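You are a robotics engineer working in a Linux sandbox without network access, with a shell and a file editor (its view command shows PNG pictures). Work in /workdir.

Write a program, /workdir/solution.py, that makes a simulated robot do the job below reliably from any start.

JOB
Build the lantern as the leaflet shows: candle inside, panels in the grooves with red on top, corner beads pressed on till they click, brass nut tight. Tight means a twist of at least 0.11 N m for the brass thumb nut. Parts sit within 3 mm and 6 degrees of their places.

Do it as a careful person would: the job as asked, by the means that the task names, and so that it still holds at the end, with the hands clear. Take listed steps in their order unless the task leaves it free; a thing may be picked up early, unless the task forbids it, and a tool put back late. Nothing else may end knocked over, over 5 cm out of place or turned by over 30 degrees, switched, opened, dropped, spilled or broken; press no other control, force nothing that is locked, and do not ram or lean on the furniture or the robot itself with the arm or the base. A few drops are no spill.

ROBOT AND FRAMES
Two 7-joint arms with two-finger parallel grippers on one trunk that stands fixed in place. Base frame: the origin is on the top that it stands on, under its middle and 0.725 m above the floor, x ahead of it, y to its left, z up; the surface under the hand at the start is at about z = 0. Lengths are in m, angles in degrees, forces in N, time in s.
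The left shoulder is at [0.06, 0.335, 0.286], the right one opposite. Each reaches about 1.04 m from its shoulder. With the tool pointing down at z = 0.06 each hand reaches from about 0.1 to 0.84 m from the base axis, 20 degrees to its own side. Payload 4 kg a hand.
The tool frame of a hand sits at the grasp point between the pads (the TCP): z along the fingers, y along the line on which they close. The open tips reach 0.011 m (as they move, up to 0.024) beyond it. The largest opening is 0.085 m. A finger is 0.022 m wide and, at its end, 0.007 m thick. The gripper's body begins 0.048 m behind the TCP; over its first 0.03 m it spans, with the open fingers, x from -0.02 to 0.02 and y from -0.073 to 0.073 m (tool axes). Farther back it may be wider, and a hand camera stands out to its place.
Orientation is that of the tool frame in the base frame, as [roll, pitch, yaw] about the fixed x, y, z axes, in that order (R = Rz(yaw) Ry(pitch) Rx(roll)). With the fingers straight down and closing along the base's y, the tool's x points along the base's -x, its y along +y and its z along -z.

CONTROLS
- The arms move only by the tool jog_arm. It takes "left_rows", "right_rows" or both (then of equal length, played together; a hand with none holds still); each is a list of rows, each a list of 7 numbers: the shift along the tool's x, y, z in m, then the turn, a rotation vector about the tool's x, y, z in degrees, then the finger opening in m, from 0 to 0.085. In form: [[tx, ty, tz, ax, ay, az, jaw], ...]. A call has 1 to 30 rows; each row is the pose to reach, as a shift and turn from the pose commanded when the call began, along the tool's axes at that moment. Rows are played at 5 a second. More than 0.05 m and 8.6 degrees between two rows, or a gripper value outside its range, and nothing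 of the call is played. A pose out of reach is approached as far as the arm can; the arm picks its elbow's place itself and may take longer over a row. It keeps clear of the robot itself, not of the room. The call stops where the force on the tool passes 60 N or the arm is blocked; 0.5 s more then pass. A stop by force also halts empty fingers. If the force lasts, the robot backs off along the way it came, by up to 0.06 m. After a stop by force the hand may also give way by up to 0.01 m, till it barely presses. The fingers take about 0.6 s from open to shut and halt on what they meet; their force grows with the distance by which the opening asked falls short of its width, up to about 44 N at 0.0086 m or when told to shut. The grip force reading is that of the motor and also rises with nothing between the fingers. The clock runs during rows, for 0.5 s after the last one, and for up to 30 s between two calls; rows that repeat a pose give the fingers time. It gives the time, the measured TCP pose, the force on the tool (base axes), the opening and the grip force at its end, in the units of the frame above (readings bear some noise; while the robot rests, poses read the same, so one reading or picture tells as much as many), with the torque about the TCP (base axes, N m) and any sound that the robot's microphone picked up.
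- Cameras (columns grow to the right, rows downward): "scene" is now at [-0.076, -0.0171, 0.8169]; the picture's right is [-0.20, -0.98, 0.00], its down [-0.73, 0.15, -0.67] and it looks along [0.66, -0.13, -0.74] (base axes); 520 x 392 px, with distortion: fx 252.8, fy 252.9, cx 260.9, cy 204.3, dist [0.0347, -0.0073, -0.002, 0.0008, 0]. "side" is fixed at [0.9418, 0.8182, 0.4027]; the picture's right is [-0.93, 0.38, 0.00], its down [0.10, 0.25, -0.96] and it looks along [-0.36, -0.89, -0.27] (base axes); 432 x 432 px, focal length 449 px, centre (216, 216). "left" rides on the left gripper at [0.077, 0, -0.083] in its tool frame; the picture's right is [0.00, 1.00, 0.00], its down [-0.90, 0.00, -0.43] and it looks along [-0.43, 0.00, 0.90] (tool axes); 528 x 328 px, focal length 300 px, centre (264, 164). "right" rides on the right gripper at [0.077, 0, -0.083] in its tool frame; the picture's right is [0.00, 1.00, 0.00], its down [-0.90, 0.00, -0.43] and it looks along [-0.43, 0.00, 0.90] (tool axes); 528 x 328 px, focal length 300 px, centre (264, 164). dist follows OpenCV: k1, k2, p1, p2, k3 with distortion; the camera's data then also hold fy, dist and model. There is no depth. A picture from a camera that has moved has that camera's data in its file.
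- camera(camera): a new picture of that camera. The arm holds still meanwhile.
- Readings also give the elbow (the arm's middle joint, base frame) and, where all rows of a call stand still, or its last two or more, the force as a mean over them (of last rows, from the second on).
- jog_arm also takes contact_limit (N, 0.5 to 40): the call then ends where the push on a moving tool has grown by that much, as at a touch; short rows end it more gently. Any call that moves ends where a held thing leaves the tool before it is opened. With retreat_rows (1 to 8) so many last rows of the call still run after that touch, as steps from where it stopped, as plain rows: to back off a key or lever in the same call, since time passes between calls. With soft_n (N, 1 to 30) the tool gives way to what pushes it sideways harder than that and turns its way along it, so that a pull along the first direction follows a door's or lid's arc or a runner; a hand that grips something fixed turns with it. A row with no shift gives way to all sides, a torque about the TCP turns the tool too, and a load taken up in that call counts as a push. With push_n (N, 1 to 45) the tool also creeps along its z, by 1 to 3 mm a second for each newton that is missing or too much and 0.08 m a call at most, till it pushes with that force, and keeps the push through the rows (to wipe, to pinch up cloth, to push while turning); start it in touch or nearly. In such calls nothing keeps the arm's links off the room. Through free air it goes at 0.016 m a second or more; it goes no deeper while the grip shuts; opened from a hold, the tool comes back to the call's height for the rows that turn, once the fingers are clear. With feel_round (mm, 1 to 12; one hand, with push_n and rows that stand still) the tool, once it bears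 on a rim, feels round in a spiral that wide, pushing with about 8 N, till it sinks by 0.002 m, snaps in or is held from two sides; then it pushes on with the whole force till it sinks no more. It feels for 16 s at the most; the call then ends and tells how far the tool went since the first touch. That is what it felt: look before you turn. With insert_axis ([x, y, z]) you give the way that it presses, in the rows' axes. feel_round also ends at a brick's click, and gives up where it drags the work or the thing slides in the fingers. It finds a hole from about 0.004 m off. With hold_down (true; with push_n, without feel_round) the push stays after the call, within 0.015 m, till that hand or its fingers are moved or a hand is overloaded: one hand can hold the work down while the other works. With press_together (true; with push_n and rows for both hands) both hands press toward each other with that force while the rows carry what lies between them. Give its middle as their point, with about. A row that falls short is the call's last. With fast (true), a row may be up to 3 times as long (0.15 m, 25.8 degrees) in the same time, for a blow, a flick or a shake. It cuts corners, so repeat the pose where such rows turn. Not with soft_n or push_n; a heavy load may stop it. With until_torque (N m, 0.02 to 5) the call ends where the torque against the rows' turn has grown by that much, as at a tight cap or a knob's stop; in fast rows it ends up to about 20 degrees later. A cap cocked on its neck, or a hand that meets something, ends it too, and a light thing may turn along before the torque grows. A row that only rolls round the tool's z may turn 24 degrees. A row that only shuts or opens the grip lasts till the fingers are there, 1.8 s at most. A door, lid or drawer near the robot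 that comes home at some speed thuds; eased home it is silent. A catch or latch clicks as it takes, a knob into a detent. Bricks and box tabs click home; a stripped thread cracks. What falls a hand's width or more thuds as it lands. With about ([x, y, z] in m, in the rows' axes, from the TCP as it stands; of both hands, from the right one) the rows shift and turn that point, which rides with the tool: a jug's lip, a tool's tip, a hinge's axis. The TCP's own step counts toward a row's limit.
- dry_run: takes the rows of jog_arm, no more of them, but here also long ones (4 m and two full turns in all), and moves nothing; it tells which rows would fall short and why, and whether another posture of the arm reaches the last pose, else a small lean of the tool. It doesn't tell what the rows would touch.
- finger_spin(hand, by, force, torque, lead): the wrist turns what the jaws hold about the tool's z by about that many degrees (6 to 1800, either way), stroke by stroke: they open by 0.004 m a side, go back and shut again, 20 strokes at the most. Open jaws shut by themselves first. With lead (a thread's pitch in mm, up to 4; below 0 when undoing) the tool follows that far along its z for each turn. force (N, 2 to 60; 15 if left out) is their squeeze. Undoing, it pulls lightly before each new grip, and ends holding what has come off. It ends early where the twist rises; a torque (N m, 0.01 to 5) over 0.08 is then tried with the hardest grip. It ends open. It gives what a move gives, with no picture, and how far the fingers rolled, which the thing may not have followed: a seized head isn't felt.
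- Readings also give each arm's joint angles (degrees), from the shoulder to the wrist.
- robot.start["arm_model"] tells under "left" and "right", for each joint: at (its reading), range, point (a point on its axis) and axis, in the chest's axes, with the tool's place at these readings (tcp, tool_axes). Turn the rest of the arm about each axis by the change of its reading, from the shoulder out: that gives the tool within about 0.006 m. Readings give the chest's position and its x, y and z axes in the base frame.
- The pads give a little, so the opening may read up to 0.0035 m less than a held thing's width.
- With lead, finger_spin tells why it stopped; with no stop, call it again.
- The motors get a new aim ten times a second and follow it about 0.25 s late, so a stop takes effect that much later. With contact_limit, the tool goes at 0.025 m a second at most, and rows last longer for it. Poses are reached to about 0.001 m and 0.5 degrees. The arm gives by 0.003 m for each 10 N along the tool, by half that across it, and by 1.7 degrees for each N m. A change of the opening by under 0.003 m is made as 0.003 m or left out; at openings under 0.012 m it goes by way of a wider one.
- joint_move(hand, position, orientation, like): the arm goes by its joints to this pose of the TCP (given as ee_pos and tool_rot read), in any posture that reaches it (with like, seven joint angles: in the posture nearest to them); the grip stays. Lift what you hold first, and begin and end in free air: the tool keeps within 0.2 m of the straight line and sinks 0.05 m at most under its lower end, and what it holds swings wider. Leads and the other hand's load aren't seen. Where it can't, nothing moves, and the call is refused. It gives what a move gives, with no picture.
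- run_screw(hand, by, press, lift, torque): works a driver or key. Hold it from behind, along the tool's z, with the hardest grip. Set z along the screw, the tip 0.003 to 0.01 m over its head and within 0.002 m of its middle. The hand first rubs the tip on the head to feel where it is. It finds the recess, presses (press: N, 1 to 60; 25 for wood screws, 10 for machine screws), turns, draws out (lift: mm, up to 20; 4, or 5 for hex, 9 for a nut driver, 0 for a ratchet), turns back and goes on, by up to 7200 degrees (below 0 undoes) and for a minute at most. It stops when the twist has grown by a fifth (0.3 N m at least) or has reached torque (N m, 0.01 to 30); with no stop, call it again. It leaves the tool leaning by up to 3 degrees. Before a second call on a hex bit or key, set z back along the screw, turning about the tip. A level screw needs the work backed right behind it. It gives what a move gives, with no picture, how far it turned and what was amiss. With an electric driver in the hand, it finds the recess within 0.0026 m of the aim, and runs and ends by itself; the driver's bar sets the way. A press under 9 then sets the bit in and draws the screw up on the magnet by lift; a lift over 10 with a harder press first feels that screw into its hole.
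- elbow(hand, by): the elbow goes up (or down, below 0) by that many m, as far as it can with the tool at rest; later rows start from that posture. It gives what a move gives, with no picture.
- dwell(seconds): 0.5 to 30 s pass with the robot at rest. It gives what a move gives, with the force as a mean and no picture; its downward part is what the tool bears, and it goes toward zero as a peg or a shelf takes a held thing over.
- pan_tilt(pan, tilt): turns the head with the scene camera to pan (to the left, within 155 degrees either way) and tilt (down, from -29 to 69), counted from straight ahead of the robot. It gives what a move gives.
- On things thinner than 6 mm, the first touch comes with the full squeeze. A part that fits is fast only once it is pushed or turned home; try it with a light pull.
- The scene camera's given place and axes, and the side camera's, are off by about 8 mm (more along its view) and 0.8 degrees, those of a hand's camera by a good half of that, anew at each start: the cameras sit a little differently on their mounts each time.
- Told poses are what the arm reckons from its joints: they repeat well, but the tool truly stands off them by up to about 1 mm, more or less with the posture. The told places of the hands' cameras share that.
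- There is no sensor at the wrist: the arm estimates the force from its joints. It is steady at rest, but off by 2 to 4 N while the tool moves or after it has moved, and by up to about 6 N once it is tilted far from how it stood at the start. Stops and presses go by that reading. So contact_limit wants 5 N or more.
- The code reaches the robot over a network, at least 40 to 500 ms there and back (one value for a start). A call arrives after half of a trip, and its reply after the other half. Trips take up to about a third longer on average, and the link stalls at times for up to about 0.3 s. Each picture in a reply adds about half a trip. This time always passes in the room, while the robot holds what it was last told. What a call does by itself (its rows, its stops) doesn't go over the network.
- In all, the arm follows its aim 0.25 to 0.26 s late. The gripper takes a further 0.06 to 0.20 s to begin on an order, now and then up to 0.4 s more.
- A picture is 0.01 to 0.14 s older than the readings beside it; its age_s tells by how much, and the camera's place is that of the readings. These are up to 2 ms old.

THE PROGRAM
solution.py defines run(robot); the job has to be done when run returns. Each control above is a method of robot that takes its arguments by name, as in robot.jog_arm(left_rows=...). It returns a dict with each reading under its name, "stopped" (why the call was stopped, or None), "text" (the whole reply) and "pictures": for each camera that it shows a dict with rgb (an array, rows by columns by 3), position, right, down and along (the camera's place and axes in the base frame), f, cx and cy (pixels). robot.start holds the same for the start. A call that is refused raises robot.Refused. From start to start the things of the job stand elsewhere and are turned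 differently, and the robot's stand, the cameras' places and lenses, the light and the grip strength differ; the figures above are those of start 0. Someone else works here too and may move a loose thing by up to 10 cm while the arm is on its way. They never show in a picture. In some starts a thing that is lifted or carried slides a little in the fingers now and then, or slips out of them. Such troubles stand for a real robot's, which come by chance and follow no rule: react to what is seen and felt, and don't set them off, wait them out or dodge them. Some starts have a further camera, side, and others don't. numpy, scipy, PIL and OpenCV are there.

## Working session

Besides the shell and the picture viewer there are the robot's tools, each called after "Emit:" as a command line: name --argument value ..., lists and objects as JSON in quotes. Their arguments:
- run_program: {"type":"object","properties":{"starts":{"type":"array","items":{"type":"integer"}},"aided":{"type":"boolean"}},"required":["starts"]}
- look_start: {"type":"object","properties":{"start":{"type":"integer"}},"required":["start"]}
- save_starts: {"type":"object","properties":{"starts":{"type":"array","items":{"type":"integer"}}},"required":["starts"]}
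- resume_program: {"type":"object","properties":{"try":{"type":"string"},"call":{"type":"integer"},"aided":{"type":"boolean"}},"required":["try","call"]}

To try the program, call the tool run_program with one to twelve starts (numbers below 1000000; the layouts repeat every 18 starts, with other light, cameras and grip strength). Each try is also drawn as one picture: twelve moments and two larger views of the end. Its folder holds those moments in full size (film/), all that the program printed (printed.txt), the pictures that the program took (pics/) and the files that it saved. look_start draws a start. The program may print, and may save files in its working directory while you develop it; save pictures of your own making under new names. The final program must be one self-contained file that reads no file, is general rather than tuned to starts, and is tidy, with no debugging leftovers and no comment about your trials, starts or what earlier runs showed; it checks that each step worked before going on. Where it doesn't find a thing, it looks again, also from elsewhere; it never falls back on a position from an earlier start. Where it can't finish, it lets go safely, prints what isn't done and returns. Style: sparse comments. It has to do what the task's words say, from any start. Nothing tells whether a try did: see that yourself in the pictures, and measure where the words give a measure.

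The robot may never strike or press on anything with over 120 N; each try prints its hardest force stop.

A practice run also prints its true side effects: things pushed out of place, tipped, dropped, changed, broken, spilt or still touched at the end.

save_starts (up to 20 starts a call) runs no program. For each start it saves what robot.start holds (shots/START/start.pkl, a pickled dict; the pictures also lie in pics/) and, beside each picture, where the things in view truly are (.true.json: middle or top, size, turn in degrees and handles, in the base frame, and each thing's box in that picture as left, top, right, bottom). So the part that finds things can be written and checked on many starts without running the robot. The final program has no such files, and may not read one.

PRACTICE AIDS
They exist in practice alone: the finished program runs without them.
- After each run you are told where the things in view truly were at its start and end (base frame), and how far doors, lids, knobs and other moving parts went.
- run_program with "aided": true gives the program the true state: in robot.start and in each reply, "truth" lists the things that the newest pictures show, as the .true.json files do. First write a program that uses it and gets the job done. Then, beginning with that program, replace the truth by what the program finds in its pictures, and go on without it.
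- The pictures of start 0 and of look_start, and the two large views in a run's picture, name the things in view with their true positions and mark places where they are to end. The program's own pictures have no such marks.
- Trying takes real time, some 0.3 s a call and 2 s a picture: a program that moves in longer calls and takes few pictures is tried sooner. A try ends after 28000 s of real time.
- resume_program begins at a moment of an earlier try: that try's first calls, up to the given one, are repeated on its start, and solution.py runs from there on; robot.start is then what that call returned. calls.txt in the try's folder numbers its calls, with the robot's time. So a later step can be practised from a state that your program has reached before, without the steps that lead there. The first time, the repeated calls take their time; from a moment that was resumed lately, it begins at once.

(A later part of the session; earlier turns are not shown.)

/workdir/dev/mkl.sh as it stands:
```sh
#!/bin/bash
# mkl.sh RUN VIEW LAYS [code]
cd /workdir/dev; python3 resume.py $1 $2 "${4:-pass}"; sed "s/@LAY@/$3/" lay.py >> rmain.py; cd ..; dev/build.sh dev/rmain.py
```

```bash
cd /workdir; cat src/50_plan.py
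```

```text
# ---------------------------------------------------------------- planning

class Room:
    """The mat and what stands on it, as obstacles for a hand."""

    def __init__(self, mat, things):
        self.mat = mat
        self.points = np.vstack([apply(thing.T, thing.kind.shape.cloud) for thing in things]
                                + [apply(thing.T, EAVES.cloud) for thing in things if thing.kind is FRAME])

    def floor(self, points, margin=2 * MM):
        return MAT_TOP * np.all(np.abs(apply(inv(self.mat), points)[..., :2]) < MAT_HALF + margin, -1)

    def clearance(self, shape, T):
        corners = apply(T, shape.points)
        near = np.all((self.points > corners.min(0) - 0.02) & (self.points < corners.max(0) + 0.02), 1)
        return shape.distance(apply(inv(T), self.points[near]))

    def cost(self, hand, T, width, opening, rise, margin=2.2 * MM, most_roll=150):
        """The price of working at this pose and rising straight from it."""
        cost = max(hand.strain(P, most_roll) for P in (T, shift(z=rise) @ T))
        if np.isinf(cost):
            return cost
        shut, wide = gripper(round(width / MM)), gripper(round(opening / MM))
        corners = np.vstack([apply(T, shut.points), apply(T, wide.points)])
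        if (corners[:, 2] - self.floor(corners)).min() < 1.4 * MM:
            return np.inf
        clearance = self.clearance(wide, T)
        if clearance < margin:
            return np.inf
        # The leaflet stands between the mat and the robot, on the right.
        low = corners[(corners[:, 2] < 0.28) & (corners[:, 1] < self.mat[1, 3] + 0.06)]
        overhang, lean = max(self.mat[0, 3] - MAT_HALF[0] - low[:, 0].min(initial=1), 0), tilt_of(T @ FLIP)
        if overhang > 0.03 and lean > 30:
            return np.inf
        return cost + 2 * max(1 - clearance / 0.012, 0) ** 2 + (overhang / 0.05) ** 2 + (lean / 50) ** 4

    def free_spots(self, near, radius):
        """Places on the mat with room round them, the best first."""
        grid = [apply(self.mat, (x, y, 0)) * (1, 1, 0) + Z * MAT_TOP
                for x in np.arange(-0.09, 0.1, 0.03) for y in np.arange(-0.36, 0.37, 0.04)]
        room = np.array([np.hypot(*(self.points - p)[:, :2].T).min() for p in grid]) - radius
        order = np.argsort([0.05 * np.linalg.norm(p - near) - min(r, 0.07) for p, r in zip(grid, room)])
        return [grid[k] for k in order if room[k] > 0.018]


Plan = collections.namedtuple("Plan", "cost hand grasp opening start goal final scoop", defaults=[False, ()])


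@functools.lru_cache(None)
def grasps(kind, pitches):
    """Tool poses in the thing's frame, each with its price and opening, the plainest first."""
    options = []
    for pitch, back, spare in itertools.product(pitches, (0, 2.5, 5, 7.5), (14, 8)):
        if abs(pitch) < 25:
            depth = kind.depth - 0.011 * abs(np.sin(np.radians(pitch))) - back * MM
        else:
            depth = min(kind.depth, 0.38 * kind.width) - back * MM
        if depth < -1.6 * MM or kind is NUT and not pitch and back > 2.5:
            continue
        asides = [(0, 0)] + [(0, 25), (0, 50)] * (kind is POST and abs(pitch) > 25)
        for aside, lower in asides + [(-4, 0), (4, 0)] * (not kind.sides and (kind is not NUT or pitch != 0)):
            grasp = (shift(z=kind.hold - lower * MM) @ FLIP @ turn(Y, pitch)
                     @ shift(aside * MM, 0, depth - tip(kind.width)))
            cost = 0.8 * (abs(pitch) / 12) ** 0.8 + abs(aside) / 4 + lower / 25 + back / 3 + (14 - spare) / 5
            options.append((cost, grasp, kind.width + spare * MM))
    return sorted(options, key=lambda option: option[0])


def spins(kind, T):
    """The poses that look the same as T and leave the fingers about level."""
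    if not kind.sides:
        T = along(T[:3, 3], T[:3, 2])
        T = T @ turn(Z, -yaw_of(T) * (tilt_of(T) < 14))
    poses = np.array([T @ turn(Z, angle) for angle in range(0, 360, 360 // (kind.sides or 24))])
    return poses[np.abs(poses[:, 2, 1]) < {0: 0.25, 2: 0.85, 4: 0.72}[kind.sides]]


def plan(room, hands, kind, start, goal, pitches, stroke=0.0):
    """The best way to move a thing from start to goal in one grasp, or None."""
    best = None
    ends = (spins(kind, start), 0.03), (spins(kind, goal), max(stroke + 0.012, 0.03))
    for cost, grasp, opening in grasps(kind, pitches):
        if best and cost > best.cost:
            break
        steep = [(poses[(poses @ grasp)[:, 2, 2] < -0.55], rise) for poses, rise in ends]
        for hand in hands if all(len(poses) for poses, _ in steep) else ():
            total, chosen = cost, []
            for poses, rise in steep:
                prices = [room.cost(hand, T @ grasp, kind.width, opening, rise) for T in poses]
                total += min(prices)
                chosen.append(poses[np.argmin(prices)])
                if total >= (best.cost if best else np.inf):
                    break
            else:
                best = Plan(total, hand, grasp, opening, *chosen)
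    return best


STEEP = (0, -8, 8, -15, 15, -22, 22)
HALFWAY = (-45, 45, -36, 36, -54, 54)
SLANTED = STEEP + HALFWAY + tuple(sign * pitch for pitch in (70, 80, 90, 100, 110, 120, 135) for sign in (-1, 1))


def resting(kind, spot, yaw=0.0, tilt=0.0):
    """A pose just above the mat, with the middle over the spot."""
    T = turn(Z, yaw) @ turn(Y, tilt) @ shift(z=-kind.middle)
    return pose(spot) @ shift(z=MM - apply(T, kind.shape.points)[:, 2].min()) @ T


def panel_holds(T, opening):
    """Ways to take a fallen panel by its rim: price, grasp, the tool's pose as it shuts and its poses before that.

    To scoop, the lower fingertip goes under an edge; the fingers pinch it and raise the panel till it is in line."""
    edges = itertools.product(range(0, 360, 90), (0, -15, 15, -30, 30), (0, -22, 22))
    for angle, aside, skew in [*edges, *((angle, 0, 0) for angle in range(45, 360, 90))]:
        reach = {0: 0.054, 90: 0.0465}.get(angle % 180, 0.06)
        rim = T @ shift(z=PANEL.middle) @ turn(Y, angle) @ shift(aside * MM, 0, reach) @ turn(Y, skew)
        rim, price = rim @ turn(Z, 180 * (rim[2, 1] < 0)), abs(aside) / 30 + abs(skew) / 15
        for facing in FLIP, FLIP @ turn(Z, 180):
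            shut = facing @ shift(z=-tip(PANEL.width))
            for depth in 36, 22, 12:
                tool = rim @ shift(z=-depth * MM) @ shut
                yield price + (36 - depth) / 12, inv(T) @ tool, tool, ()
            for lift, sink in itertools.product((20, 32, 45, 55), (8, 5, 3.4, 2.4)) if reach < 0.06 else ():
                sine, inward = np.sin(np.radians(lift)), (sink + 2) / np.tan(np.radians(lift)) + 2.5
                pad = turn(X, -lift) @ shift(0, opening / 2, tip(opening)) @ facing
                scoop = [rim @ shift(0, -(1.5 + sink) * MM, out * MM) @ pad for out in (4 + abs(skew) / 5, -inward)]
                grasp = inv(T) @ rim @ shift(z=-(sink + 1) / sine * MM) @ shut
                yield price + 6 - sink / 2 + lift / 30, grasp, shift(z=2 * reach * sine + 0.012) @ scoop[1], scoop


def plan_to_rack(room, hands, T, slots, opening=0.02):
    """The best way to stand a fallen panel in the rack, with its red end as near the top as may be; or None."""
    # A panel whose red end points at the robot is the easier to turn up.
    stances = [(price, slot @ shift(z=height) @ turn(Y, angle) @ turn(Z, spin) @ shift(z=-PANEL.middle))
               for angle, height, price in ((0, 0.054, 0), (-90, 0.0465, 15), (90, 0.0465, 30), (180, 0.054, 45))
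               for slot in slots for spin in (0, 180)]
    now = min((price for price, goal in stances if gap(T, goal) < 0.025 and angle_between(T, goal) < 20), default=np.inf)
    cost = lambda hand, P, rise=0: room.cost(hand, P, PANEL.width, opening, rise, most_roll=168)
    best = Plan(np.inf, *[None] * 5)
    for (price, grasp, tool, scoop), hand in itertools.product(sorted(panel_holds(T, opening), key=lambda hold: hold[0]), hands):
        for P in (*scoop[::-1], tool, (scoop[0] if scoop else tool) @ shift(z=-0.03)):
            price += cost(hand, P) / 2 if price < best.cost and tool[2, 2] < -0.5 else np.inf
        for extra, goal in stances:
            if extra < now and price + extra < best.cost and (goal @ grasp)[2, 2] < -0.5:
                option = Plan(price + extra + cost(hand, goal @ grasp, 0.04), hand, grasp, opening, tool @ inv(grasp), goal, scoop=scoop)
                best = min(best, option, key=lambda option: option.cost)
    return best if best.hand else None


def pushes(room, hands, T):
    """Straight pushes on the edges of a lying panel, each as long as it can be: hand, first pose and shift."""
    middle, bulk = apply(T, Z * PANEL.middle), Shape([box(93, 24, (0, 108))])
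    least = min(room.clearance(bulk, T), 0) - 3 * MM
    free = lambda way: room.floor(apply(way, middle), -0.016) and room.clearance(bulk, way @ T) > least
    for angle, slant in itertools.product(range(0, 360, 90), (0, -12, 12, -24, 24)):
        out = unit((T @ turn(Y, angle))[:3, 2] * (1, 1, 0))
        way = apply(turn(Z, slant), -out)
        ways = list(itertools.takewhile(free, (pose(way * length) for length in np.arange(0.004, 0.27, 0.004))))
        spot = middle + way * ((0.0465 if angle % 180 else 0.054) + 0.011) / (way @ out)
        spot[2], options = room.floor(spot) + 2 * MM, []
        for hand, side in itertools.product(hands, (-90, 90)):
            first = hand.within_reach(down(spot + Z * tip(0), np.degrees(np.arctan2(out[1], out[0])) + side), spot, 0.02)
            costs = list(itertools.takewhile(np.isfinite, (room.cost(hand, P @ first, 0, 0, 0.03) for P in [np.eye(4), *ways])))
            if len(costs) > 4:
                options.append((max(costs) - len(costs), (hand, first, ways[len(costs) - 2])))
        if options:
            yield min(options, key=lambda option: option[0])[1]


def plan_push(room, hands, T, slots, depth=2):
    """The price and first push of the best way to where a lying panel juts over the mat's edge and can be scooped."""
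    options = []
    for push in pushes(room, hands, T):
        scoop = plan_to_rack(room, hands, push[2] @ T, slots)
        options.append((scoop.cost if scoop else np.inf, push))
    if depth > 1 and all(np.isinf(price) for price, _ in options):
        options = [(plan_push(room, hands, push[2] @ T, slots, depth - 1)[0], push) for _, push in options[::2]]
    return min(options, key=lambda option: option[0], default=(np.inf, None))


def route(room, hands, thing, goal, slots):
    """The next move for a thing: to the goal if it can, else to a better stance on the mat; or None."""
    kind = thing.kind
    pitches = (0,) if kind is NUT else STEEP + HALFWAY * (kind is POST and thing.fallen)
    direct = plan(room, hands, kind, thing.T, goal, pitches, kind.stroke)
    if direct:
        return direct._replace(final=True)
    if kind is PANEL:
        return plan_to_rack(room, hands, thing.T, slots) if thing.fallen else None
    places = room.free_spots(thing.middle, kind.radius)[:10]
    for spot in places if kind is not POST else ():
        upright = plan(room, hands, kind, thing.T, resting(kind, spot), SLANTED)
        if upright:
            return upright
    for spot in places:
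        options = []
        for lying in (resting(kind, spot, yaw, 90) for yaw in range(0, 360, 30)):
            if room.clearance(kind.shape, lying) > 0.01 and room.floor(apply(lying, kind.shape.points)).all():
                after = goal if kind is POST else resting(kind, spot)
                second = plan(room, hands, kind, shift(z=-MM) @ lying, after, HALFWAY)
                first = second and plan(room, hands, kind, thing.T, lying, SLANTED)
                if first:
                    options.append(first._replace(cost=first.cost + second.cost))
        if options:
            return min(options, key=lambda option: option.cost)
    return None
```

```bash
cd /workdir; sed -n 1,420p src/60_job.py
```

```text
# ---------------------------------------------------------------- the job

KIT = {FRAME: 1, ROOF: 1, PANEL: 4, POST: 4, CANDLE: 1, BEAD: 4, NUT: 1}
TWIST, PITCH = 0.2, 1 * MM


class Step:
    """A part's place, seen from the base; with `aside`, a place on the mat for that very thing."""

    def __init__(self, kind, place, aside=None):
        self.kind, self.place, self.aside, self.tries = kind, place, aside, 0


def leaflet():
    at = lambda kind, x, y, z, yaw=0: Step(kind, flat(np.array([x, y, z]) * MM, yaw))
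    return [at(CANDLE, 0, 0, 0), *(at(POST, *c, 0) for c in CORNERS),
            *(at(PANEL, *side) for side in ((0, -52, 0), (52, 0, 0, 90), (-52, 0, 0, 90), (0, 52, 0))),
            at(FRAME, 0, 0, 110), *(at(BEAD, *c, 120) for c in CORNERS), at(ROOF, 0, 0, 120), at(NUT, 0, 0, 160)]


def height_of(thing):
    z = apply(thing.T, thing.kind.shape.points)[:, 2]
    return z.min(), z.max()


def misfit(thing, goal):
    """How far a part is off its place where it is held, as a shift and an angle."""
    kind, off = thing.kind, inv(goal) @ thing.T
    yaw = abs(wrap(yaw_of(off), 360 / kind.sides)) if kind.sides else 0
    return apply(off, Z * kind.hold) - Z * kind.hold, max(tilt_of(off), yaw)


def in_place(thing, goal):
    off, angle = misfit(thing, goal)
    return np.hypot(*off[:2]) < 2.8 * MM and abs(off[2]) < 3.5 * MM and angle < 5


def on_its_way(thing, goal):
    """Whether a part is partly in its place already."""
    off, angle = misfit(thing, goal)
    return np.hypot(*off[:2]) < 2.5 * MM and off[2] < thing.kind.stroke and angle < 15


def likeliest(centre, missed, kind):
    """The spot most likely over the hole, given where the part came to rest before and how far up."""
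    span = np.arange(-24, 25) * min(kind.play / 2, 0.2 * MM)
    grid = centre + np.stack(np.meshgrid(span, span, 0), -1).reshape(-1, 3)
    odds = (1 + ((grid - centre) ** 2).sum(1) / (1.4 * MM) ** 2) ** -2
    if missed:
        apart = grid[:, None, :2] - np.array(missed)[:, :2]
        odds *= (1 - 0.7 * np.exp(-0.5 * (apart ** 2).sum(2) / kind.play ** 2)).prod(1)
        if kind is POST:
            # The peg is chamfered, so it sinks the deeper the nearer it is to the hole.
            level = np.array(missed)[:, 2] - np.minimum(np.abs(apart).max(2), 2.1 * MM)
            odds *= ((1 + ((level - level.mean(1, keepdims=True)) / (1.2 * MM)) ** 2) ** -2).prod(1)
    return grid[odds.argmax()]


def persist(action, attempts=4):
    """Calls the action with the number of the attempt until it meets no trouble."""
    for attempt in range(attempts - 1):
        try:
            return action(attempt)
        except Trouble as trouble:
            print(f"{trouble}; looking again")
    return action(attempts - 1)


class Job:
    def __init__(self, robot):
        self.robot = robot
        self.hands = [Hand(robot, "left"), Hand(robot, "right")]
        self.active, self.base, self.mat = self.hands[0], None, None
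        self.fixed, self.loose, self.placed = [], [], []
        self.todo, self.troubled = leaflet(), False

    def others(self, *without):
        return [thing for thing in self.fixed + self.placed + self.loose if thing not in without]

    def room(self, *without):
        return Room(self.mat, self.others(*without))

    def slots(self, thing):
        """The poses of the rack's slots that no other thing takes up."""
        return [rack.T for rack in self.fixed if rack.kind is RACKS[PANEL]
                and all(other is thing or np.hypot(*(other.middle - rack.middle)[:2]) > 0.03 for other in self.loose)]

    def route(self, thing, goal, hands):
        return route(self.room(thing), hands, thing, goal, self.slots(thing))

    # ------------------------------------------------------------ moving about

    def overhead(self, hand, target):
        """Goes to a high pose by a high path."""
        up = hand.within_reach(shift(z=max(0.33 - hand.aim[2, 3], 0)) @ hand.aim, hand.aim[:3, 3], 0.014)
        hand.swing(up, hand.within_reach(target, target[:3, 3], 0.014), jaw=0.085)

    def park(self, hand):
        hand.unwind()
        self.overhead(hand, down((0.5, 0.5 * hand.sign, 0.33), 180))

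    def use(self, hand):
        if self.active is not hand:
            self.park(self.active)
        self.active = hand
        hand.unwind()

    def travel(self, hand, target, jaw=None):
        """Up, across at the least height that clears everything, and down."""
        self.use(hand)
        room = self.room(hand.load)
        parts = [(gripper(round(max(hand.opening, jaw or 0) / MM)), np.eye(4))]
        if hand.load:
            parts += [(hand.load.kind.shape, shift(z=slid) @ hand.held) for slid in (0, hand.load.kind.slack)]
        foot = max((apply(T, shape.points) for shape, T in parts), key=lambda points: points[:, 2].max())
        foot = Z * foot[:, 2].max()
        bottom = lambda T: min(apply(T @ P, shape.points)[:, 2].min() for shape, P in parts)
        reachable = lambda T: hand.within_reach(T, apply(T, foot))
        far = np.hypot(*(target - hand.aim)[:2, 3]) > 0.06
        most_lean = 10 if abs(hand.heading(target) - hand.heading(hand.aim)) > 20 else 25 if far else 180
        for height in np.arange(0.085 if far else 0.025, 0.26, 0.012):
            first, last = (shift(z=max(height - bottom(T), 0)) @ T for T in (hand.aim, target))
            level = [down(T[:3, 3], yaw_of(T @ FLIP)) for T in (first, last) if tilt_of(T @ FLIP) > most_lean]
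            across = list(map(reachable, hand.track(first, *level, last, step=0.02)))
            if all(bottom(T) > 0.02 and room.clearance(shape, T @ P) > 0.012 for T in across for shape, P in parts):
                break
        hand.swing(*map(reachable, hand.track(hand.aim, first, *level, last, target, step=0.04)[1:] or [target]), jaw=jaw)

    # ------------------------------------------------------------ looking

    def survey(self, hand, stations):
        self.use(hand)
        views = []
        for x, y, lean in stations:
            self.overhead(hand, down((x, y, 0.31), 180, lean))
            views.append(hand.look())
        return views

    def sweep_table(self, hand, row):
        x, lean = ((0.56, 20), (0.46, 14), (0.6, 30))[row % 3]
        ys = (0.46, 0.26, 0.06) if hand.sign > 0 else (-0.42, -0.2, 0.02)
        return self.survey(hand, [(x, y + 0.07 * hand.sign * (row % 2), lean) for y in ys])

    def look_over(self, spot):
        x, y = np.clip(spot[0], 0.52, 0.6), spot[1]
        return self.survey(self.active, [(x, y - 0.09, 20), (x - 0.12, y, 25), (x, y + 0.09, 20)])

    def viewpoint(self, hand, room, target, yaw, lean=0.0, distance=0.16):
        """The nearest free pose from which the hand's camera sees the target, or None."""
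        T = down((0, 0, 0), yaw, lean)
        eye, ray = apply(T, MOUNT[:3, 3]), (T @ MOUNT)[:3, :3] @ unit(np.array([0, -0.05, 1]))
        for d in np.arange(distance, 0.37, 0.02):
            P = hand.within_reach(pose(target - eye - ray * d) @ T, target, 0.024)
            if np.isfinite(room.cost(hand, P, 0.085, 0.085, 0, 0.016)) and P[2, 3] > 0.085:
                return P
        return None

    def calibrate(self, hand, row):
        """Finds the base, then fits it and the camera's mount to views from all round; returns the first views."""
        views = self.sweep_table(hand, row)
        hand.mat, hand.mount, guess = mat_colour(views), MOUNT, self.base
        if guess is None or row:
            found = [thing for view in views for thing in find([view], BASE, ((0.3, 0.8), (-0.4, 0.4)), [], [MAT_TOP])
                     if thing.score > 0.6 and thing.fit.count > 80]
            if not found and guess is None:
                raise Trouble("the base was not found")
            for thing in sorted(found, key=lambda thing: thing.score)[-1:]:
                guess = flat((*thing.T[:2, 3], BASE_TOP), wrap(yaw_of(thing.T), 90))
        room, ahead = Room(guess, [Thing(BASE, guess)]), hand.bearing(guess) + 180
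        for yaw, lean, distance in ((0, 0, 0.25), (60, 18, 0.27), (120, -10, 0.22), (60, -12, 0.3),
                                    (-60, 18, 0.23), (-120, 0, 0.27), (-60, -15, 0.23)):
            T = self.viewpoint(hand, room, guess[:3, 3], ahead + yaw * hand.sign, lean, distance)
            if T is not None:
                hand.swing(hand.within_reach(shift(z=max(0.16 - T[2, 3], 0)) @ T, T[:3, 3], 0.014))
                views.append(hand.look())
        hand.align(views)

        def scene(x):
            hand.mount = MOUNT @ nudge(x[:6])
            return [(view, BASE.shape, pose(x[6:9]) @ guess @ turn(Z, np.degrees(x[9])), ()) for view in views]

        fit = Fit(scene, [0.005] * 3 + [0.015] * 3 + [0.008, 0.008, 0.0004, 0.04], (16, 12, 8, 5, 3, 2, 2))
        if fit.quality < 0.55:
            raise Trouble(f"the {hand.side} camera could not be checked against the base")
        hand.base = scene(fit.x)[0][2]
        self.base = flat((*hand.base[:2, 3], BASE_TOP), yaw_of(hand.base))
        note('cal', hand.side, fit.quality, len(views), hand.base[:3, 3] * 1e3, yaw_of(hand.base), fit.x[:6] * 1e3, hand.offset * 1e3, hand.lever * 1e3)
        return views[:3]

    def area(self, centre, half):
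        """Spans in x and y round a centre, cut off at the table's far edge."""
        return np.minimum(np.c_[centre - half, centre + half], [[self.mat[0, 3] + 0.198], [np.inf]])

    def take_stock(self, views, least):
        """Adds the parts that are not yet known; tells whether all are."""
        missing = lambda kind: KIT[kind] - sum(thing.kind is kind for thing in self.others())
        for margin, kind in itertools.product((0.015, 0.13), KIT):
            area = self.area(self.mat[:2, 3], MAT_HALF + margin)
            if self.troubled and missing(kind):
                thing = find_fallen(views, kind, area, self.others())
                note("fallen", kind.name, thing.score, thing.middle * 1e3, tilt_of(thing.T))
                self.loose += [thing] * bool(thing.score > least - 0.05 and self.apart(thing))
            levels = [MAT_TOP + 2 * MM * (kind is POST)] if kind in RACKS else [0, MAT_TOP]
            doubt = 0.12 * (kind is POST and not self.troubled)
            self.loose += find(views, kind, area, self.others(), levels, missing(kind), least - doubt)
        return not any(map(missing, KIT))

    def apart(self, thing):
        return all(np.linalg.norm(thing.middle - other.middle) > 0.012 for other in self.loose + self.placed)

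    def search_table(self, views=(), first_row=0):
        views = list(views)
        for row in range(first_row, 4):
            if views and self.take_stock(views, 0.6 - 0.05 * row):
                return
            views = views[-6:] + [view for hand in sorted(self.hands, key=lambda hand: hand is not self.active)
                                  for view in self.sweep_table(hand, row)]
        self.take_stock(views, 0.45)

    def prepare(self):
        left, right = self.hands
        views = persist(functools.partial(self.calibrate, right)) + persist(functools.partial(self.calibrate, left))
        self.base = flat((*(left.base + right.base)[:2, 3] / 2, BASE_TOP), (yaw_of(left.base) + yaw_of(right.base)) / 2)
        for hand in self.hands:
            hand.bias = (hand.base - self.base)[:3, 3]
            hand.at, hand.aim = pose(-hand.bias) @ hand.at, pose(-hand.bias) @ hand.aim
        self.mat, self.fixed = self.base, [Thing(BASE, self.base)]
        persist(lambda attempt: self.search_table(views, 1))
        self.fixed += [Thing(RACKS[thing.kind], flat((*thing.T[:2, 3], MAT_TOP), yaw_of(self.base)))
                       for thing in self.loose if thing.kind in RACKS]

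    def look_round(self, hand, thing, yaw):
        """Views of a thing from different sides."""
        room, others = self.room(), bodies(self.others(thing))
        count, distance = (3, 0.2) if thing.fallen else (2, 0.16)
        target = thing.middle if thing.fallen else apply(thing.T, Z * (thing.kind.middle + thing.kind.hold) / 2)
        crown, options = apply(thing.T, thing.kind.shape.cloud), {}
        crown = crown[crown[:, 2] > crown[:, 2].max() - (0.04 if thing.fallen else 5 * MM)]
        for offset in (45, -45, 20, -20, 75, -75, 105, -105, 135, -135, 180):
            if len(options) < count and all(abs(wrap(offset - taken)) >= 55 for taken in options):
                T = self.viewpoint(hand, room, target, yaw + offset, distance=distance)
                if T is not None and hidden(apply(T, MOUNT[:3, 3]), crown, others).mean() < (0.6 if thing.fallen else 0.3):
                    options[offset] = T
        if not options:
            raise Trouble(f"there is no clear view of the {thing.kind.name}")
        views = []
        for T in sorted(options.values(), key=lambda T: abs(hand.heading(T) - hand.heading(hand.aim))):
            self.travel(hand, T, 0.085)
            views.append(hand.look())
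        return views

    def measure(self, thing, views, anew):
        """The thing as these views show it, near where it is thought to be."""
        kind, others = thing.kind, bodies(self.others(thing))
        fits = [refine(views, kind, thing.T, others, reaches)
                for reaches in [(6, 4, 3, 2, 2), (3, 2, 2)] + [(14, 10, 7, 5, 3, 2, 2)] * (kind is PANEL)]
        doubtful = max(fit.score for fit in fits) < 0.55
        if anew or doubtful:
            level = height_of(thing)[0]
            levels = [0, MAT_TOP] + [level] * int(level > MAT_TOP + MM)
            fits.append(match(views, kind, thing.middle, 0.012, levels, others))
        if thing.fallen and anew:
            fits.append(find_fallen(views, kind, self.area(thing.middle[:2], 0.12), self.others(thing)))
        best = max(fits, key=lambda fit: fit.score)
        if not kind.sides and tilt_of(best.T) < 14:
            upright = refine(views, kind, pose(best.middle - Z * kind.middle), others, spread=(0.004, 1e-4))
            on_edge = len(set(self.room().floor(apply(best.T, kind.shape.points)))) > 1
            if upright.score > best.score - (0.03 if on_edge else 0.12):
                best = upright
        note("seen", kind.name, round(best.score, 2), best.middle * 1e3, tilt_of(best.T), [round(h.mean(), 2) for h in best.fit.hits if len(h)])
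        return best

    def follow_base(self, views):
        """Takes the plans along if the base has moved."""
        base = self.fixed[0]
        seen = refine(views, BASE, self.base, bodies(self.others(base)), (6, 4, 3, 2, 2))
        if seen.score < 0.55:
            seen = match(views, BASE, self.base[:3, 3], 0.11, [MAT_TOP], bodies(self.loose))
        now = flat((*seen.T[:2, 3], BASE_TOP), yaw_of(self.base) + wrap(yaw_of(seen.T) - yaw_of(self.base), 90))
        note("base", seen.score, seen.fit.count, (now - self.base)[:2, 3] * 1e3, yaw_of(now) - yaw_of(self.base))
        if seen.score > 0.5 and (gap(now, self.base) > 1.5 * MM or angle_between(now, self.base) > 1.5):
            for thing in (base, *self.placed):
                thing.T = now @ inv(self.base) @ thing.T
            self.base = now

    def review(self, step):
        """After a trouble: checks the lantern so far, and finds what was lost."""
        lost = [thing for thing in self.loose if thing.lost_at is not None]
        views = self.look_over(self.base[:3, 3])
        for thing in lost:
            if np.hypot(*(thing.lost_at - self.base[:3, 3])[:2]) > 0.1:
                views += self.look_over(thing.lost_at)
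        self.loose = [thing for thing in self.loose if thing not in lost]
        self.follow_base(views)
        for thing in [thing for thing in self.placed[::-1] if thing.kind in RACKS and self.todo[0].kind in (*RACKS, FRAME)]:
            seen = refine(views, thing.kind, thing.T, bodies(self.others(thing)), (3, 2, 2))
            note("check", thing.kind.name, seen.score, seen.fit.count)
            if seen.fit.count > 30 and seen.score < 0.3:
                self.placed.remove(thing)
                self.loose.append(thing)
                self.todo.insert(0, Step(thing.kind, inv(self.base) @ thing.T))
        if any(thing.kind is step.kind for thing in lost):
            landed = refine(views, step.kind, self.base @ step.place, bodies(self.others()))
            note("landed", landed.score)
            self.loose += [landed] * bool(landed.score > 0.6 and self.apart(landed))
        self.search_table(views)

    def measure_load(self, hand):
        """Sees how the thing now sits in the fingers."""
        kind, view = hand.load.kind, hand.look()
        pivot, sag = shift(z=tip(kind.width) - 0.012), inv(hand.at)[:3, :3] @ -Z
        others = bodies(self.others(hand.load))

        def held(x, slid):
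            return (pose(sag * (slid[0] + x[0]) + np.cross(Y, sag) * slid[1])
                    @ pivot @ nudge(x[1:]) @ inv(pivot) @ hand.held)

        spread = [3 * MM, 0.7 * MM, 0.15 * MM, 0.2 * MM, 0.002, 0.03 if kind.sides else 0.01, 0.002]
        asides = (0, -3 * MM, 3 * MM, -6 * MM, 6 * MM) if hand.load.fallen else (0,)
        fits = {slid: Fit(lambda x: [(view, kind.shape, view.tool @ held(x, slid), others)], spread, (6, 4, 3, 2))
                for slid in itertools.product(np.arange(-3 * MM, kind.slack + MM, 3 * MM), asides)}
        slid = max(fits, key=lambda slid: fits[slid].quality - min(4 * np.hypot(*slid), 0.05))
        note("load", kind.name, *slid, fits[slid].x * 1e3, [round(f.quality, 2) for k, f in fits.items() if k[1] == slid[1]], fits[slid].count)
        if fits[slid].quality > 0.4:
            hand.held = held(fits[slid].x, slid)

    # ------------------------------------------------------------ handling

    def clear_of(self, thing, T, opening):
        """The tool pose drawn back till the fingertips are clear of the thing."""
        way = thing.way_out(T)
        top = (apply(thing.T, thing.kind.shape.points) @ way).max()
        tips = (apply(T, gripper(round(opening / MM)).solids[0]) @ way).min()
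        return pose(way * (top + 0.012 - tips)) @ T

    def grip(self, thing, move, views):
        """Closes the fingers on the thing after a last look; tells whether it was still there."""
        kind, hand, way = thing.kind, move.hand, [*move.scoop, move.start @ move.grasp]
        self.travel(hand, hand.within_reach(self.clear_of(thing, way[0], move.opening), thing.middle), move.opening)
        seen = self.measure(thing, views + [hand.look()], anew=False)
        last = seen.fit.hits[-1]
        if last.sum() < 0.3 * len(last) - 2 or np.linalg.norm(seen.middle - thing.middle) > 2.5 * MM:
            return False
        change = seen.T @ inv(thing.T) if kind.sides else pose(seen.middle - thing.middle)
        (first, *rest), thing.T = [change @ T for T in way], seen.T
        if hand.move(pose(thing.way_out(first) * 3 * MM) @ first, step=0.004, contact_limit=7):
            raise Trouble(f"the fingers met something at the {kind.name}")
        hand.go(first)
        hand.settle(first, Z * tip(kind.width))
        if rest:
            self.scoop(hand, *rest)
        off = inv(hand.at) @ hand.aim
        hand.move(jaw=0)
        if abs(hand.opening - kind.width) > 2 * MM:
            raise Trouble(f"the {kind.name} is not gripped right")
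        hand.load, hand.held = thing, shift(off[0, 3], 0, off[2, 3]) @ turn(Y, rotvec(off)[1]) @ inv(move.grasp)
        return True

    def scoop(self, hand, under, raised):
        """Gets the lower fingertip as far under a panel's edge as it can, pinches the edge and raises it."""
        sunk = shift(z=min(self.lower(hand, hand.aim, MM, 3 * MM) + 0.4 * MM, 0))
        hand.move(sunk @ under, step=2 * MM, contact_limit=7)
        hand.move(jaw=0, rest=1)
        note("scoop", sunk[2, 3] * 1e3, hand.opening * 1e3)
        hand.go(raised, step=0.005)

    def push(self, thing):
        """Pushes a lying panel towards the mat's edge, where a finger gets under it."""
        price, push = plan_push(self.room(thing), self.hands, thing.T, self.slots(thing))
        if np.isinf(price):
            raise Trouble("no grasp reaches the panel")
        hand, first, way = push
        self.travel(hand, shift(z=0.012) @ first, 0)
        hand.settle(shift(z=0.012) @ first, Z * tip(0))
        start = shift(z=self.lower(hand, first, 1.5 * MM, 0.006)) @ first
        hand.move(pose(unit(way[:3, 3]) * 4 * MM) @ way @ start, step=0.004, contact_limit=8)
        moved = (hand.at - first)[:3, 3] * (1, 1, 0)
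        thing.T = pose(moved - unit(moved) * 4 * MM) @ thing.T
        hand.go(pose(0.03 * Z - unit(moved) * 4 * MM) @ hand.aim, step=0.01)

    def lower(self, hand, target, step=MM, over=1.5 * MM):
        """Feels its way down to the target; returns how far above it the hand ends."""
        hand.move(shift(z=-over) @ target, step=step, contact_limit=6.5)
        return hand.at[2, 3] - target[2, 3]

    def slot_panel(self, hand, goal):
        """Stands the panel on the posts' tops to level it in the fingers. Then one bottom corner goes into its
        groove and guides the other into the opposite one. Tells whether the panel went in."""
        perch = goal @ shift(0, 6.2 * MM, PANEL.stroke) @ inv(hand.held)
        hand.go(hand.within_reach(shift(z=(hand.aim - perch)[2, 3]) @ perch, apply(goal, Z * PANEL.stroke)))
        left = self.lower(hand, perch, 1.5 * MM, 0.008)
        note("perch", left * 1e3)
        if left < -6 * MM:
            return False
        hand.held = hand.held @ shift(z=-left)
        tool = lambda x, z, roll: (goal @ shift(0.0465 + x * MM, 0, PANEL.stroke + z * MM) @ turn(Y, roll)
                                   @ shift(-0.0465) @ inv(hand.held))
        hand.go(shift(z=0.005) @ hand.aim, tool(-1.7, 4, 4))
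        hand.settle(tool(-1.7, 4, 4), hand.held[:3, 3])
        way = (-1.7, -3.3, 4), (1.1, -3.3, 4), (1.1, -3.5, 2.7), (1.1, -4, 1.5), (1.1, -5, 0.7), (1.1, -6, 0), (0, -10, 0)
        if not hand.move(*(tool(*corner) for corner in way), step=MM, contact_limit=6.5):
            hand.move(tool(0, -104, 0), step=0.004, contact_limit=8)
        left = hand.at[2, 3] - tool(0, -110, 0)[2, 3]
        if left < 0.008:
            left = self.lower(hand, tool(0, -110, 0))
        note("left", "panel", left * 1e3)
        return left < PANEL.rest

    def feel_for_hole(self, hand, goal, missed):
        """Lowers the load lightly at one likely spot after another; tells whether it went in."""
        kind = hand.load.kind
        self.measure_load(hand)
        for _ in range(6 if missed else 2):
            target = pose(likeliest(hand.knack * (kind is POST), missed, kind)) @ goal @ inv(hand.held)
            above = shift(z=kind.stroke + 3 * MM) @ target
            if hand.move(above, step=0.004, contact_limit=6.5):
                return False
            hand.settle(above, hand.held[:3, 3], min(1.2 * kind.play, 0.65 * MM))
```

```bash
cd /workdir; sed -n 421,900p src/60_job.py
```

```text
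            left = self.lower(hand, target, over=0.005)
            if left < -0.004:
                raise Trouble(f"nothing bears the {kind.name} at its place")
            spot = (apply(hand.at, hand.held[:3, 3]) - goal[:3, 3]) * (1, 1, 0)
            note("left", kind.name, spot[:2] * 1e3, left * 1e3)
            if left < kind.rest:
                hand.knack += 0.6 * (spot - hand.knack) * (kind is POST)
                return True
            missed.append(spot + Z * left)
            hand.go(shift(z=max(kind.stroke + 3 * MM - left, 2.5 * MM)) @ hand.aim, step=0.004)
        return False

    def insert(self, hand, goal):
        kind, missed = hand.load.kind, []
        self.travel(hand, shift(z=kind.stroke + 0.011 + kind.slack) @ goal @ inv(hand.held))
        for _ in range(9 if kind is POST else 3):
            if self.slot_panel(hand, goal) if kind is PANEL else self.feel_for_hole(hand, goal, missed):
                return
            hand.go(shift(z=max(goal[2, 3] + kind.stroke - (hand.aim @ hand.held)[2, 3], 0) + 0.01) @ hand.aim, step=0.01)
        raise Trouble(f"the {kind.name} does not go into its place")

    def press(self, hand, bead, goal, yaw):
        """Presses on a bead with the shut fingertips till it clicks, making up for the arm's sideways give."""
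        top = goal[:3, 3] + Z * 0.02
        target = hand.within_reach(down(top + Z * tip(0), yaw), top)
        self.travel(hand, shift(z=0.012) @ target, 0)
        hand.settle(shift(z=0.012) @ target, Z * tip(0))
        left = self.lower(hand, target, 1.5 * MM)
        for _ in range(14):
            if hand.clicks or hand.force[2] > 34 or not -0.003 < left < 0.008:
                break
            drift = (apply(hand.at, Z * tip(0)) - top) * (1, 1, 0)
            hand.move(pose(-drift - 2 * MM * Z) @ hand.aim, step=2.5 * MM)
            left = hand.at[2, 3] - target[2, 3]
        note("pressed", hand.clicks, left * 1e3, hand.force)
        # A bead that bears the whole press at its final height has clicked before; a pull would lift the lantern.
        bead.fast, bead.presses = hand.clicks > 0 or hand.force[2] > 28 and left < 2.5 * MM, bead.presses + 1
        hand.go(shift(z=0.015) @ target, step=0.005)

    def tighten(self, hand, goal):
        """Spins the nut down, going back onto its axis between the calls; tells whether it is tight."""
        seat = goal[:3, 3] + Z * hand.held[2, 3]
        hand.load, left = None, hand.at[2, 3] - seat[2]
        for _ in range(7):
            stopped = hand.order("finger_spin", hand=hand.side, by=720, force=15, torque=TWIST, lead=PITCH / MM)
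            hand.aim, left = hand.at.copy(), max(left - PITCH * hand.reply["fingers rolled"] / 360, 0)
            centred = down(seat + Z * left, yaw_of(hand.at @ FLIP) + 40 * bool(stopped))
            hand.go(centred, jaw=NUT.width + 0.014)
            hand.settle(centred, np.zeros(3))
            if stopped and self.try_twist(hand) > TWIST - 0.03:
                return True
        return False

    def try_twist(self, hand):
        """Turns the nut on with a firm grip; returns the twist that it held against."""
        idle, opening = hand.twist, hand.jaw
        hand.move(jaw=0, rest=2)
        for _ in range(10):
            hand.move(hand.aim @ turn(Z, 2), rest=2)
            if hand.twist - idle > TWIST:
                break
        firm = hand.twist
        hand.move(jaw=opening, rest=2)
        note("twist", idle, firm, hand.twist)
        return firm - max(idle, hand.twist)

    def set_down(self, hand, place):
        kind = hand.load.kind
        self.travel(hand, shift(z=0.022 + kind.slack) @ place @ inv(hand.held))
        if kind is PANEL:
            return self.rack_panel(hand, place @ inv(hand.held))
        self.measure_load(hand)
        above = shift(z=0.015) @ place @ inv(hand.held)
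        if not hand.move(above, step=0.004, contact_limit=6.5):
            hand.settle(above, hand.held[:3, 3])
            self.lower(hand, place @ inv(hand.held), 2 * MM, 0.5 * MM)

    def rack_panel(self, hand, target):
        """Feels to either side for the slot, till the panel sinks deeper than the rack's top lets it."""
        top, height = None, 0.05
        for aside in (0, 1, -1, 2, -2, 3, -3, 0.5, -0.5, 1.5, -1.5):
            above = shift(z=height) @ target @ shift(y=aside * MM)
            hand.go(shift(z=above[2, 3] - hand.aim[2, 3]) @ hand.aim, above, step=0.005)
            hand.settle(above, hand.held[:3, 3], 0.4 * MM)
            left = self.lower(hand, target @ shift(y=aside * MM), 2 * MM, 0.008)
            note("left", "rack", aside, left * 1e3)
            if left < (top or 0.024) - 0.012:
                return
            top, height = left, left + 0.004

    def release(self, hand, thing, opening):
        hand.load, thing.T = None, hand.at @ hand.held
        hand.move(jaw=opening, rest=1)
        T = self.clear_of(thing, hand.aim, opening)
        hand.go(hand.within_reach(T, apply(T, Z * tip(opening))), step=0.015)

    def carry(self, thing, move, fit):
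        """Takes the gripped thing to the move's end, fits it there if asked, and lets go."""
        kind, hand, move.hand.clicks = thing.kind, move.hand, 0
        note("move", kind.name, hand.side, move.final, fit, round(move.cost, 1))
        if fit and kind is NUT and on_its_way(thing, move.goal):
            self.lower(hand, move.goal @ inv(hand.held))
        else:
            hand.refuge = move.goal if thing.fallen and kind is PANEL and not fit else thing.T
            hand.go(pose(thing.way_out(hand.aim) * 0.028) @ hand.aim, step=0.01)
            (self.insert if fit else self.set_down)(hand, move.goal)
        if fit and kind is NUT:
            thing.fast = self.tighten(hand, move.goal)
        self.release(hand, thing, move.opening)
        if fit:
            thing.T = move.goal
        if fit and kind is BEAD:
            thing.presses = 0
            self.press(hand, thing, move.goal, yaw_of(hand.aim @ FLIP))

    def recover(self):
        """Gets the hand empty and clear; a load goes back to where it was taken."""
        hand = self.active
        try:
            if hand.load:
                hand.move(shift(z=hand.load.kind.stroke + 0.011) @ hand.aim, step=0.01)
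                self.set_down(hand, hand.refuge)
        except Trouble:
            if hand.load:
                self.lower(hand, shift(z=-hand.aim[2, 3]) @ hand.aim, 0.004)
        if hand.load:
            self.release(hand, hand.load, hand.load.kind.width + 0.012)
        else:
            hand.move(jaw=min(hand.opening + 0.012, 0.085), rest=1)
            hand.move(shift(z=0.05) @ hand.aim, step=0.015)

    # ------------------------------------------------------------ the steps

    def nearest(self, kind, goal):
        if not any(thing.kind is kind for thing in self.loose):
            self.search_table()
        things = [thing for thing in self.loose if thing.kind is kind]
        if not things:
            raise Stuck(f"no {kind.name} was found")
        return min(things, key=lambda thing: (thing.blocked, gap(thing.T, goal)))

    def advance(self, thing, goal, fit):
        """Looks at a part and tells whether it is in its place; if not, moves it on."""
        kind, hand, yaw = thing.kind, self.active, yaw_of(self.active.aim @ FLIP)
        if kind is BEAD and thing.fast:
            return True
        arrived = in_place if fit else lambda thing, goal: gap(thing.T, goal) < 0.015 and tilt_of(thing.T) < 10
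        there = arrived(thing, goal)
        first = None if there else self.route(thing, goal, self.hands)
        if first:
            hand, yaw = first.hand, yaw_of(first.start @ first.grasp @ FLIP)
        views = self.look_round(hand, thing, yaw)
        seen = self.measure(thing, views, anew=not there)
        if seen.score < 0.45:
            thing.lost_at = thing.middle
            raise Trouble(f"the {kind.name} is not where it was")
        thing.T = seen.T
        if arrived(thing, goal) and (thing.fast or not fit or kind not in (BEAD, NUT)):
            note("placed", kind.name, (seen.T - goal)[:3, 3] * 1e3, misfit(thing, goal)[0] * 1e3, misfit(thing, goal)[1])
            return True
        if there and fit and not arrived(thing, goal):
            raise Trouble(f"the {kind.name} does not sit right")
        if thing.fast:
            raise Stuck(f"the {kind.name} is fast but not in its place")
        if fit and kind is BEAD and on_its_way(thing, goal) and thing.presses < 3:
            hand.clicks = 0
            self.press(hand, thing, goal, yaw)
            return False
        move = self.route(thing, goal, [hand]) or self.route(thing, goal, self.hands)
        thing.blocked = move is None
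        if thing.blocked and kind is PANEL and thing.fallen:
            self.push(thing)
            thing.blocked = False
            return False
        if thing.blocked:
            raise Trouble(f"no grasp reaches the {kind.name}")
        try:
            if move.hand is hand and self.grip(thing, move, views):
                self.carry(thing, move, fit and move.final)
        except Trouble:
            hand.shunned += [move.start @ move.grasp, move.goal @ move.grasp] * (thing.lost_at is None)
            raise
        return False

    def work(self, steps):
        """Does the steps in their order; each is done once its part is seen in its place."""
        while steps:
            step = steps[0]
            step.tries += 1
            if step.tries > 16:
                raise Stuck(f"the {step.kind.name} could not be put in its place")
            try:
                goal = self.base @ step.place
                if self.troubled:
                    self.recover()
                    self.review(step)
                    self.troubled = False
                elif step.aside:
                    if step.aside not in self.loose or self.advance(step.aside, goal, fit=False):
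                        steps.pop(0)
                elif self.advance(thing := self.nearest(step.kind, goal), goal, fit=True):
                    thing.T = goal
                    self.loose.remove(thing)
                    self.placed.append(thing)
                    steps.pop(0)
            except Trouble as trouble:
                print(f"{trouble}; looking again")
                self.troubled = True

    def make_room(self):
        """Moves small parts away from where the lantern would later be in the hand's way."""
        lantern = [Thing(step.kind, self.base @ step.place) for step in self.todo if step.kind in (POST, PANEL, FRAME)]
        for thing in [thing for thing in self.loose if thing.kind in (BEAD, ROOF, NUT)]:
            later = Room(self.mat, self.others(thing) + lantern)
            now, then = (plan(room, self.hands, thing.kind, thing.T, thing.T, SLANTED) for room in (self.room(thing), later))
            if now and (then is None or then.cost > now.cost + 2.5):
                for spot in later.free_spots(thing.middle, thing.kind.radius)[:1]:
                    self.work([Step(thing.kind, inv(self.base) @ resting(thing.kind, spot), aside=thing)])

    def build(self):
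        self.prepare()
        self.make_room()
        self.work(self.todo)

    def finish(self):
        try:
            if self.active.load:
                self.recover()
            self.park(self.active)
        except Trouble as trouble:
            print(trouble)
        if self.todo:
            print("not done:", ", ".join(step.kind.name for step in self.todo))
```

```bash
cd /workdir/dev; cat lay.py; cat dropx.py; cat dbg.py; cat sumr.sh; cat vw.py; ./mkl.sh 021_start57 51 "[(60,125,180)]" "job.todo=job.todo[:2]"; tail -30 rmain.py
```

```text
LAY=list(@LAY@)
_ins0=Job.insert
def _lay(self,hand,goal):
    if not LAY: return _ins0(self,hand,goal)
    x,y,yaw=LAY.pop(0)   # bottom edge relative to the base, and the way the red end falls
    best=None
    for spin in (0,180):
        P=flat(self.base[:3,3]*(1,1,0)+(x*MM,y*MM,MAT_TOP+3*MM),yaw)@turn(Y,22)@turn(Z,90+spin)
        c=hand.strain(P@inv(hand.held))
        if best is None or c<best[0]: best=c,P
    T=best[1]@inv(hand.held); note('lay',best[0])
    self.travel(hand,shift(z=.02)@T); hand.go(T,step=.005)
    thing,hand.load=hand.load,None; thing.lost_at=hand.at[:3,3]
    hand.move(jaw=.012,rest=1); hand.go(hand.aim@shift(z=-.07),step=.01); hand.move(rest=4)
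    note('laid')
    raise Trouble("laid on purpose")
Job.insert=_lay

DROPS=list(@DROPS@)
_play=Hand.play; _ins=Job.insert; _cnt=[None]
def _p(self,poses,jaw,**o):
    if _cnt[0] is not None and self.load:
        k=_cnt[0]
        if k>=len(poses): _cnt[0]-=len(poses)
        else:
            _cnt[0]=None
            rows=[[*map(float,(inv(self.aim)@T)[:3,3]),*map(float,rotvec(inv(self.aim)@T)),float(jaw if i<k else self.load.kind.width+0.006)] for i,T in enumerate(poses[:k+4])]
            self.order("jog_arm",**{self.side+"_rows":rows}); self.aim=self.at.copy(); self.jaw=rows[-1][6]
            self.load.lost_at,self.load=self.at[:3,3],None
            raise Trouble("dropped on purpose")
    return _play(self,poses,jaw,**o)
def _i2(self,hand,goal):
    if DROPS: _cnt[0]=DROPS.pop(0)
    return _ins(self,hand,goal)
Hand.play=_p; Job.insert=_i2

import pickle as _pk, sys as _sys
np.set_printoptions(precision=1,suppress=True,linewidth=200)
LOG=[]; _F=open('trace.txt','w'); _N=[0]; _JOB=[]
_print=print
def print(*a): _print(*a); _print(*a,file=_F,flush=True)
def note(*a): _print(f"#{_N[0]} v{len(LOG)-1}",*[round(float(x),3) if isinstance(x,float) else [round(float(q),2) for q in x] if isinstance(x,list) else x for x in a],file=_F,flush=True)
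def _swivel(r,side):
    S=np.array([.06,.335*(1 if side=='left' else -1),.286]); T=pose(r[side+'_ee_pos'],Rotation.from_euler('xyz',r[side+'_tool_rot'],degrees=True).as_matrix())
    l=unit(apply(T,-WRIST*Z)-S); e=np.array(r[side+'_elbow'])-S; up=unit(Z-l*l[2]); return np.degrees(np.arctan2(e@np.cross(up,l),e@up))
def _brief(r,side):
    known=('hardest','stops so','t:','left_','right_','chest','head','left joints','right joints')
    extra=[l for l in r['text'].split('\n') if not l.startswith(known)]; extra=[l.split('; the commanded')[0].replace('the force on the tool changed by as much as was asked','touch') for l in extra]
    return f"t{r['t']} {side[0]} at {np.round(np.array(r[side+'_ee_pos'])*1e3,1).tolist()} {r[side+'_tool_rot']} F{r[side+'_contact_force']} o{r[side+'_opening']*1e3:.1f} j{np.round(r[side+'_joint angles']).astype(int).tolist()} sw{_swivel(r,side):.0f} ez{r[side+'_elbow'][2]:.2f} {extra or ''}".replace(', ',',')
class _Robot:
    def __init__(s,r): s.r=r; s.start=r.start; s.Refused=r.Refused
    def __getattr__(s,n):
        def f(**k):
            o=getattr(s.r,n)(**k); _N[0]+=1
            if n!='camera':
                side=k.get('hand') or ('left' if 'left_rows' in k else 'right'); rows=k.get(side+'_rows',())
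                _print(f'  .{_N[0]}',n if n!='jog_arm' else len(rows),_brief(o,side),{a:b for a,b in k.items() if 'rows' not in a} or '',file=_F,flush=True)
            return o
        return f
_look=Hand.look
def _l(self,*a,**k):
    v=_look(self,*a,**k); j=_JOB[0] if _JOB else None
    LOG.append(dict(side=self.side,rgb=v.rgb,told=v.told,offset=self.offset.copy(),lever=self.lever.copy(),bias=self.bias.copy(),opening=v.opening,f=v.f,centre=v.centre,mount=self.mount.copy(),t=self.reply['t'],at=self.at.copy(),mat=self.mat,call=_N[0],
        held=(self.load.kind.name,self.held.copy()) if self.load else None,base=j and j.base,
        things=j and [(t.kind.name,t.T.copy(),g) for g,l in (('fixed',j.fixed),('loose',j.loose),('placed',j.placed)) for t in l]))
    return v
Hand.look=_l
_init=Job.__init__
def _i(s,r): _init(s,r); _JOB.append(s)
Job.__init__=_i
_run=run
def run(robot):
    try: _run(_Robot(robot))
    finally:
        for e in LOG: e['rgb']=cv2.imencode('.png',e['rgb'])[1]
        _pk.dump(LOG,open('log.pkl','wb'))
#!/bin/bash
for r in "$@"; do echo "== $r"; grep -v "^  \." $r/trace.txt | awk '
$3=="cal"{print "cal",$4,$5,$6,$7,$8,$9,$10,$11; next}
$3=="move"{printf "\n %s %s %s%s:", $1,$4,substr($5,1,1),($6=="True"||$7=="True")?"":"*"; next}
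$3=="left"{printf " %.1f", $NF; next}
$3=="perch"{printf " p%.1f", $NF; next}
$3=="load"{ if ($5!="0.0" && $6!="0.0") printf " slid%s", ($4=="top")?$6:$5; next}
$3=="pressed"{printf " click%s/%.1f/%s", $4,$5,$NF; next}
$3=="twist"{printf " tw%s/%s/%s", $4,$5,$6; next}
$3=="placed"{n=split($0,a,/[][]/); printf " => [%s] %.1f", a[4], $NF; next}
$3=="seen"{next}
{printf "\n%s", substr($0,1,110)}'; echo; echo "elbow calls: $(grep -c ' elbow ' $r/trace.txt) leant: $(grep -c leant $r/trace.txt) min ez: $(grep -o 'ez0\.[0-9]*' $r/trace.txt | sort | head -1) max sw: $(grep -o ' sw-\?[0-9]*' $r/trace.txt | tr -d ' sw-' | sort -n | tail -1)"; done
from tools import *
H,V=load(sys.argv[1]); ks=list(map(int,sys.argv[2:]))
mont([bgr(V[k]) for k in ks],3,'/workdir/v/a.png',1,ks)
view 51 is call 229 -> resume at call 228
def run(robot):
    job=Job(robot); K={k.name:k for k in [*KIT,BASE]}; job.mat=job.base=np.array(ST['base'])
    for h in job.hands:
        h.mount,h.offset,h.mat,h.bias,h.lever=map(np.array,ST['hands'][h.side]); h.read(robot.start); h.aim=h.at.copy(); h.jaw=min(h.opening,.085)
        if h.side==ST['active']: job.active=h
    for n,T,g in ST['things']:
        T=np.array(T); getattr(job,g).append(Thing(K.get(n) or RACKS[POST if T[0,3]>job.base[0,3] else PANEL],T))
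    job.todo=leaflet()[len(job.placed):]
    job.todo=job.todo[:2]
    try: job.work(job.todo)
    except (Trouble,Stuck) as t: print(t)
    job.finish()

LAY=list([(60,125,180)])
_ins0=Job.insert
def _lay(self,hand,goal):
    if not LAY: return _ins0(self,hand,goal)
    x,y,yaw=LAY.pop(0)   # bottom edge relative to the base, and the way the red end falls
    best=None
    for spin in (0,180):
        P=flat(self.base[:3,3]*(1,1,0)+(x*MM,y*MM,MAT_TOP+3*MM),yaw)@turn(Y,22)@turn(Z,90+spin)
        c=hand.strain(P@inv(hand.held))
        if best is None or c<best[0]: best=c,P
    T=best[1]@inv(hand.held); note('lay',best[0])
    self.travel(hand,shift(z=.02)@T); hand.go(T,step=.005)
    thing,hand.load=hand.load,None; thing.lost_at=hand.at[:3,3]
    hand.move(jaw=.012,rest=1); hand.go(hand.aim@shift(z=-.07),step=.01); hand.move(rest=4)
    note('laid')
    raise Trouble("laid on purpose")
Job.insert=_lay
```

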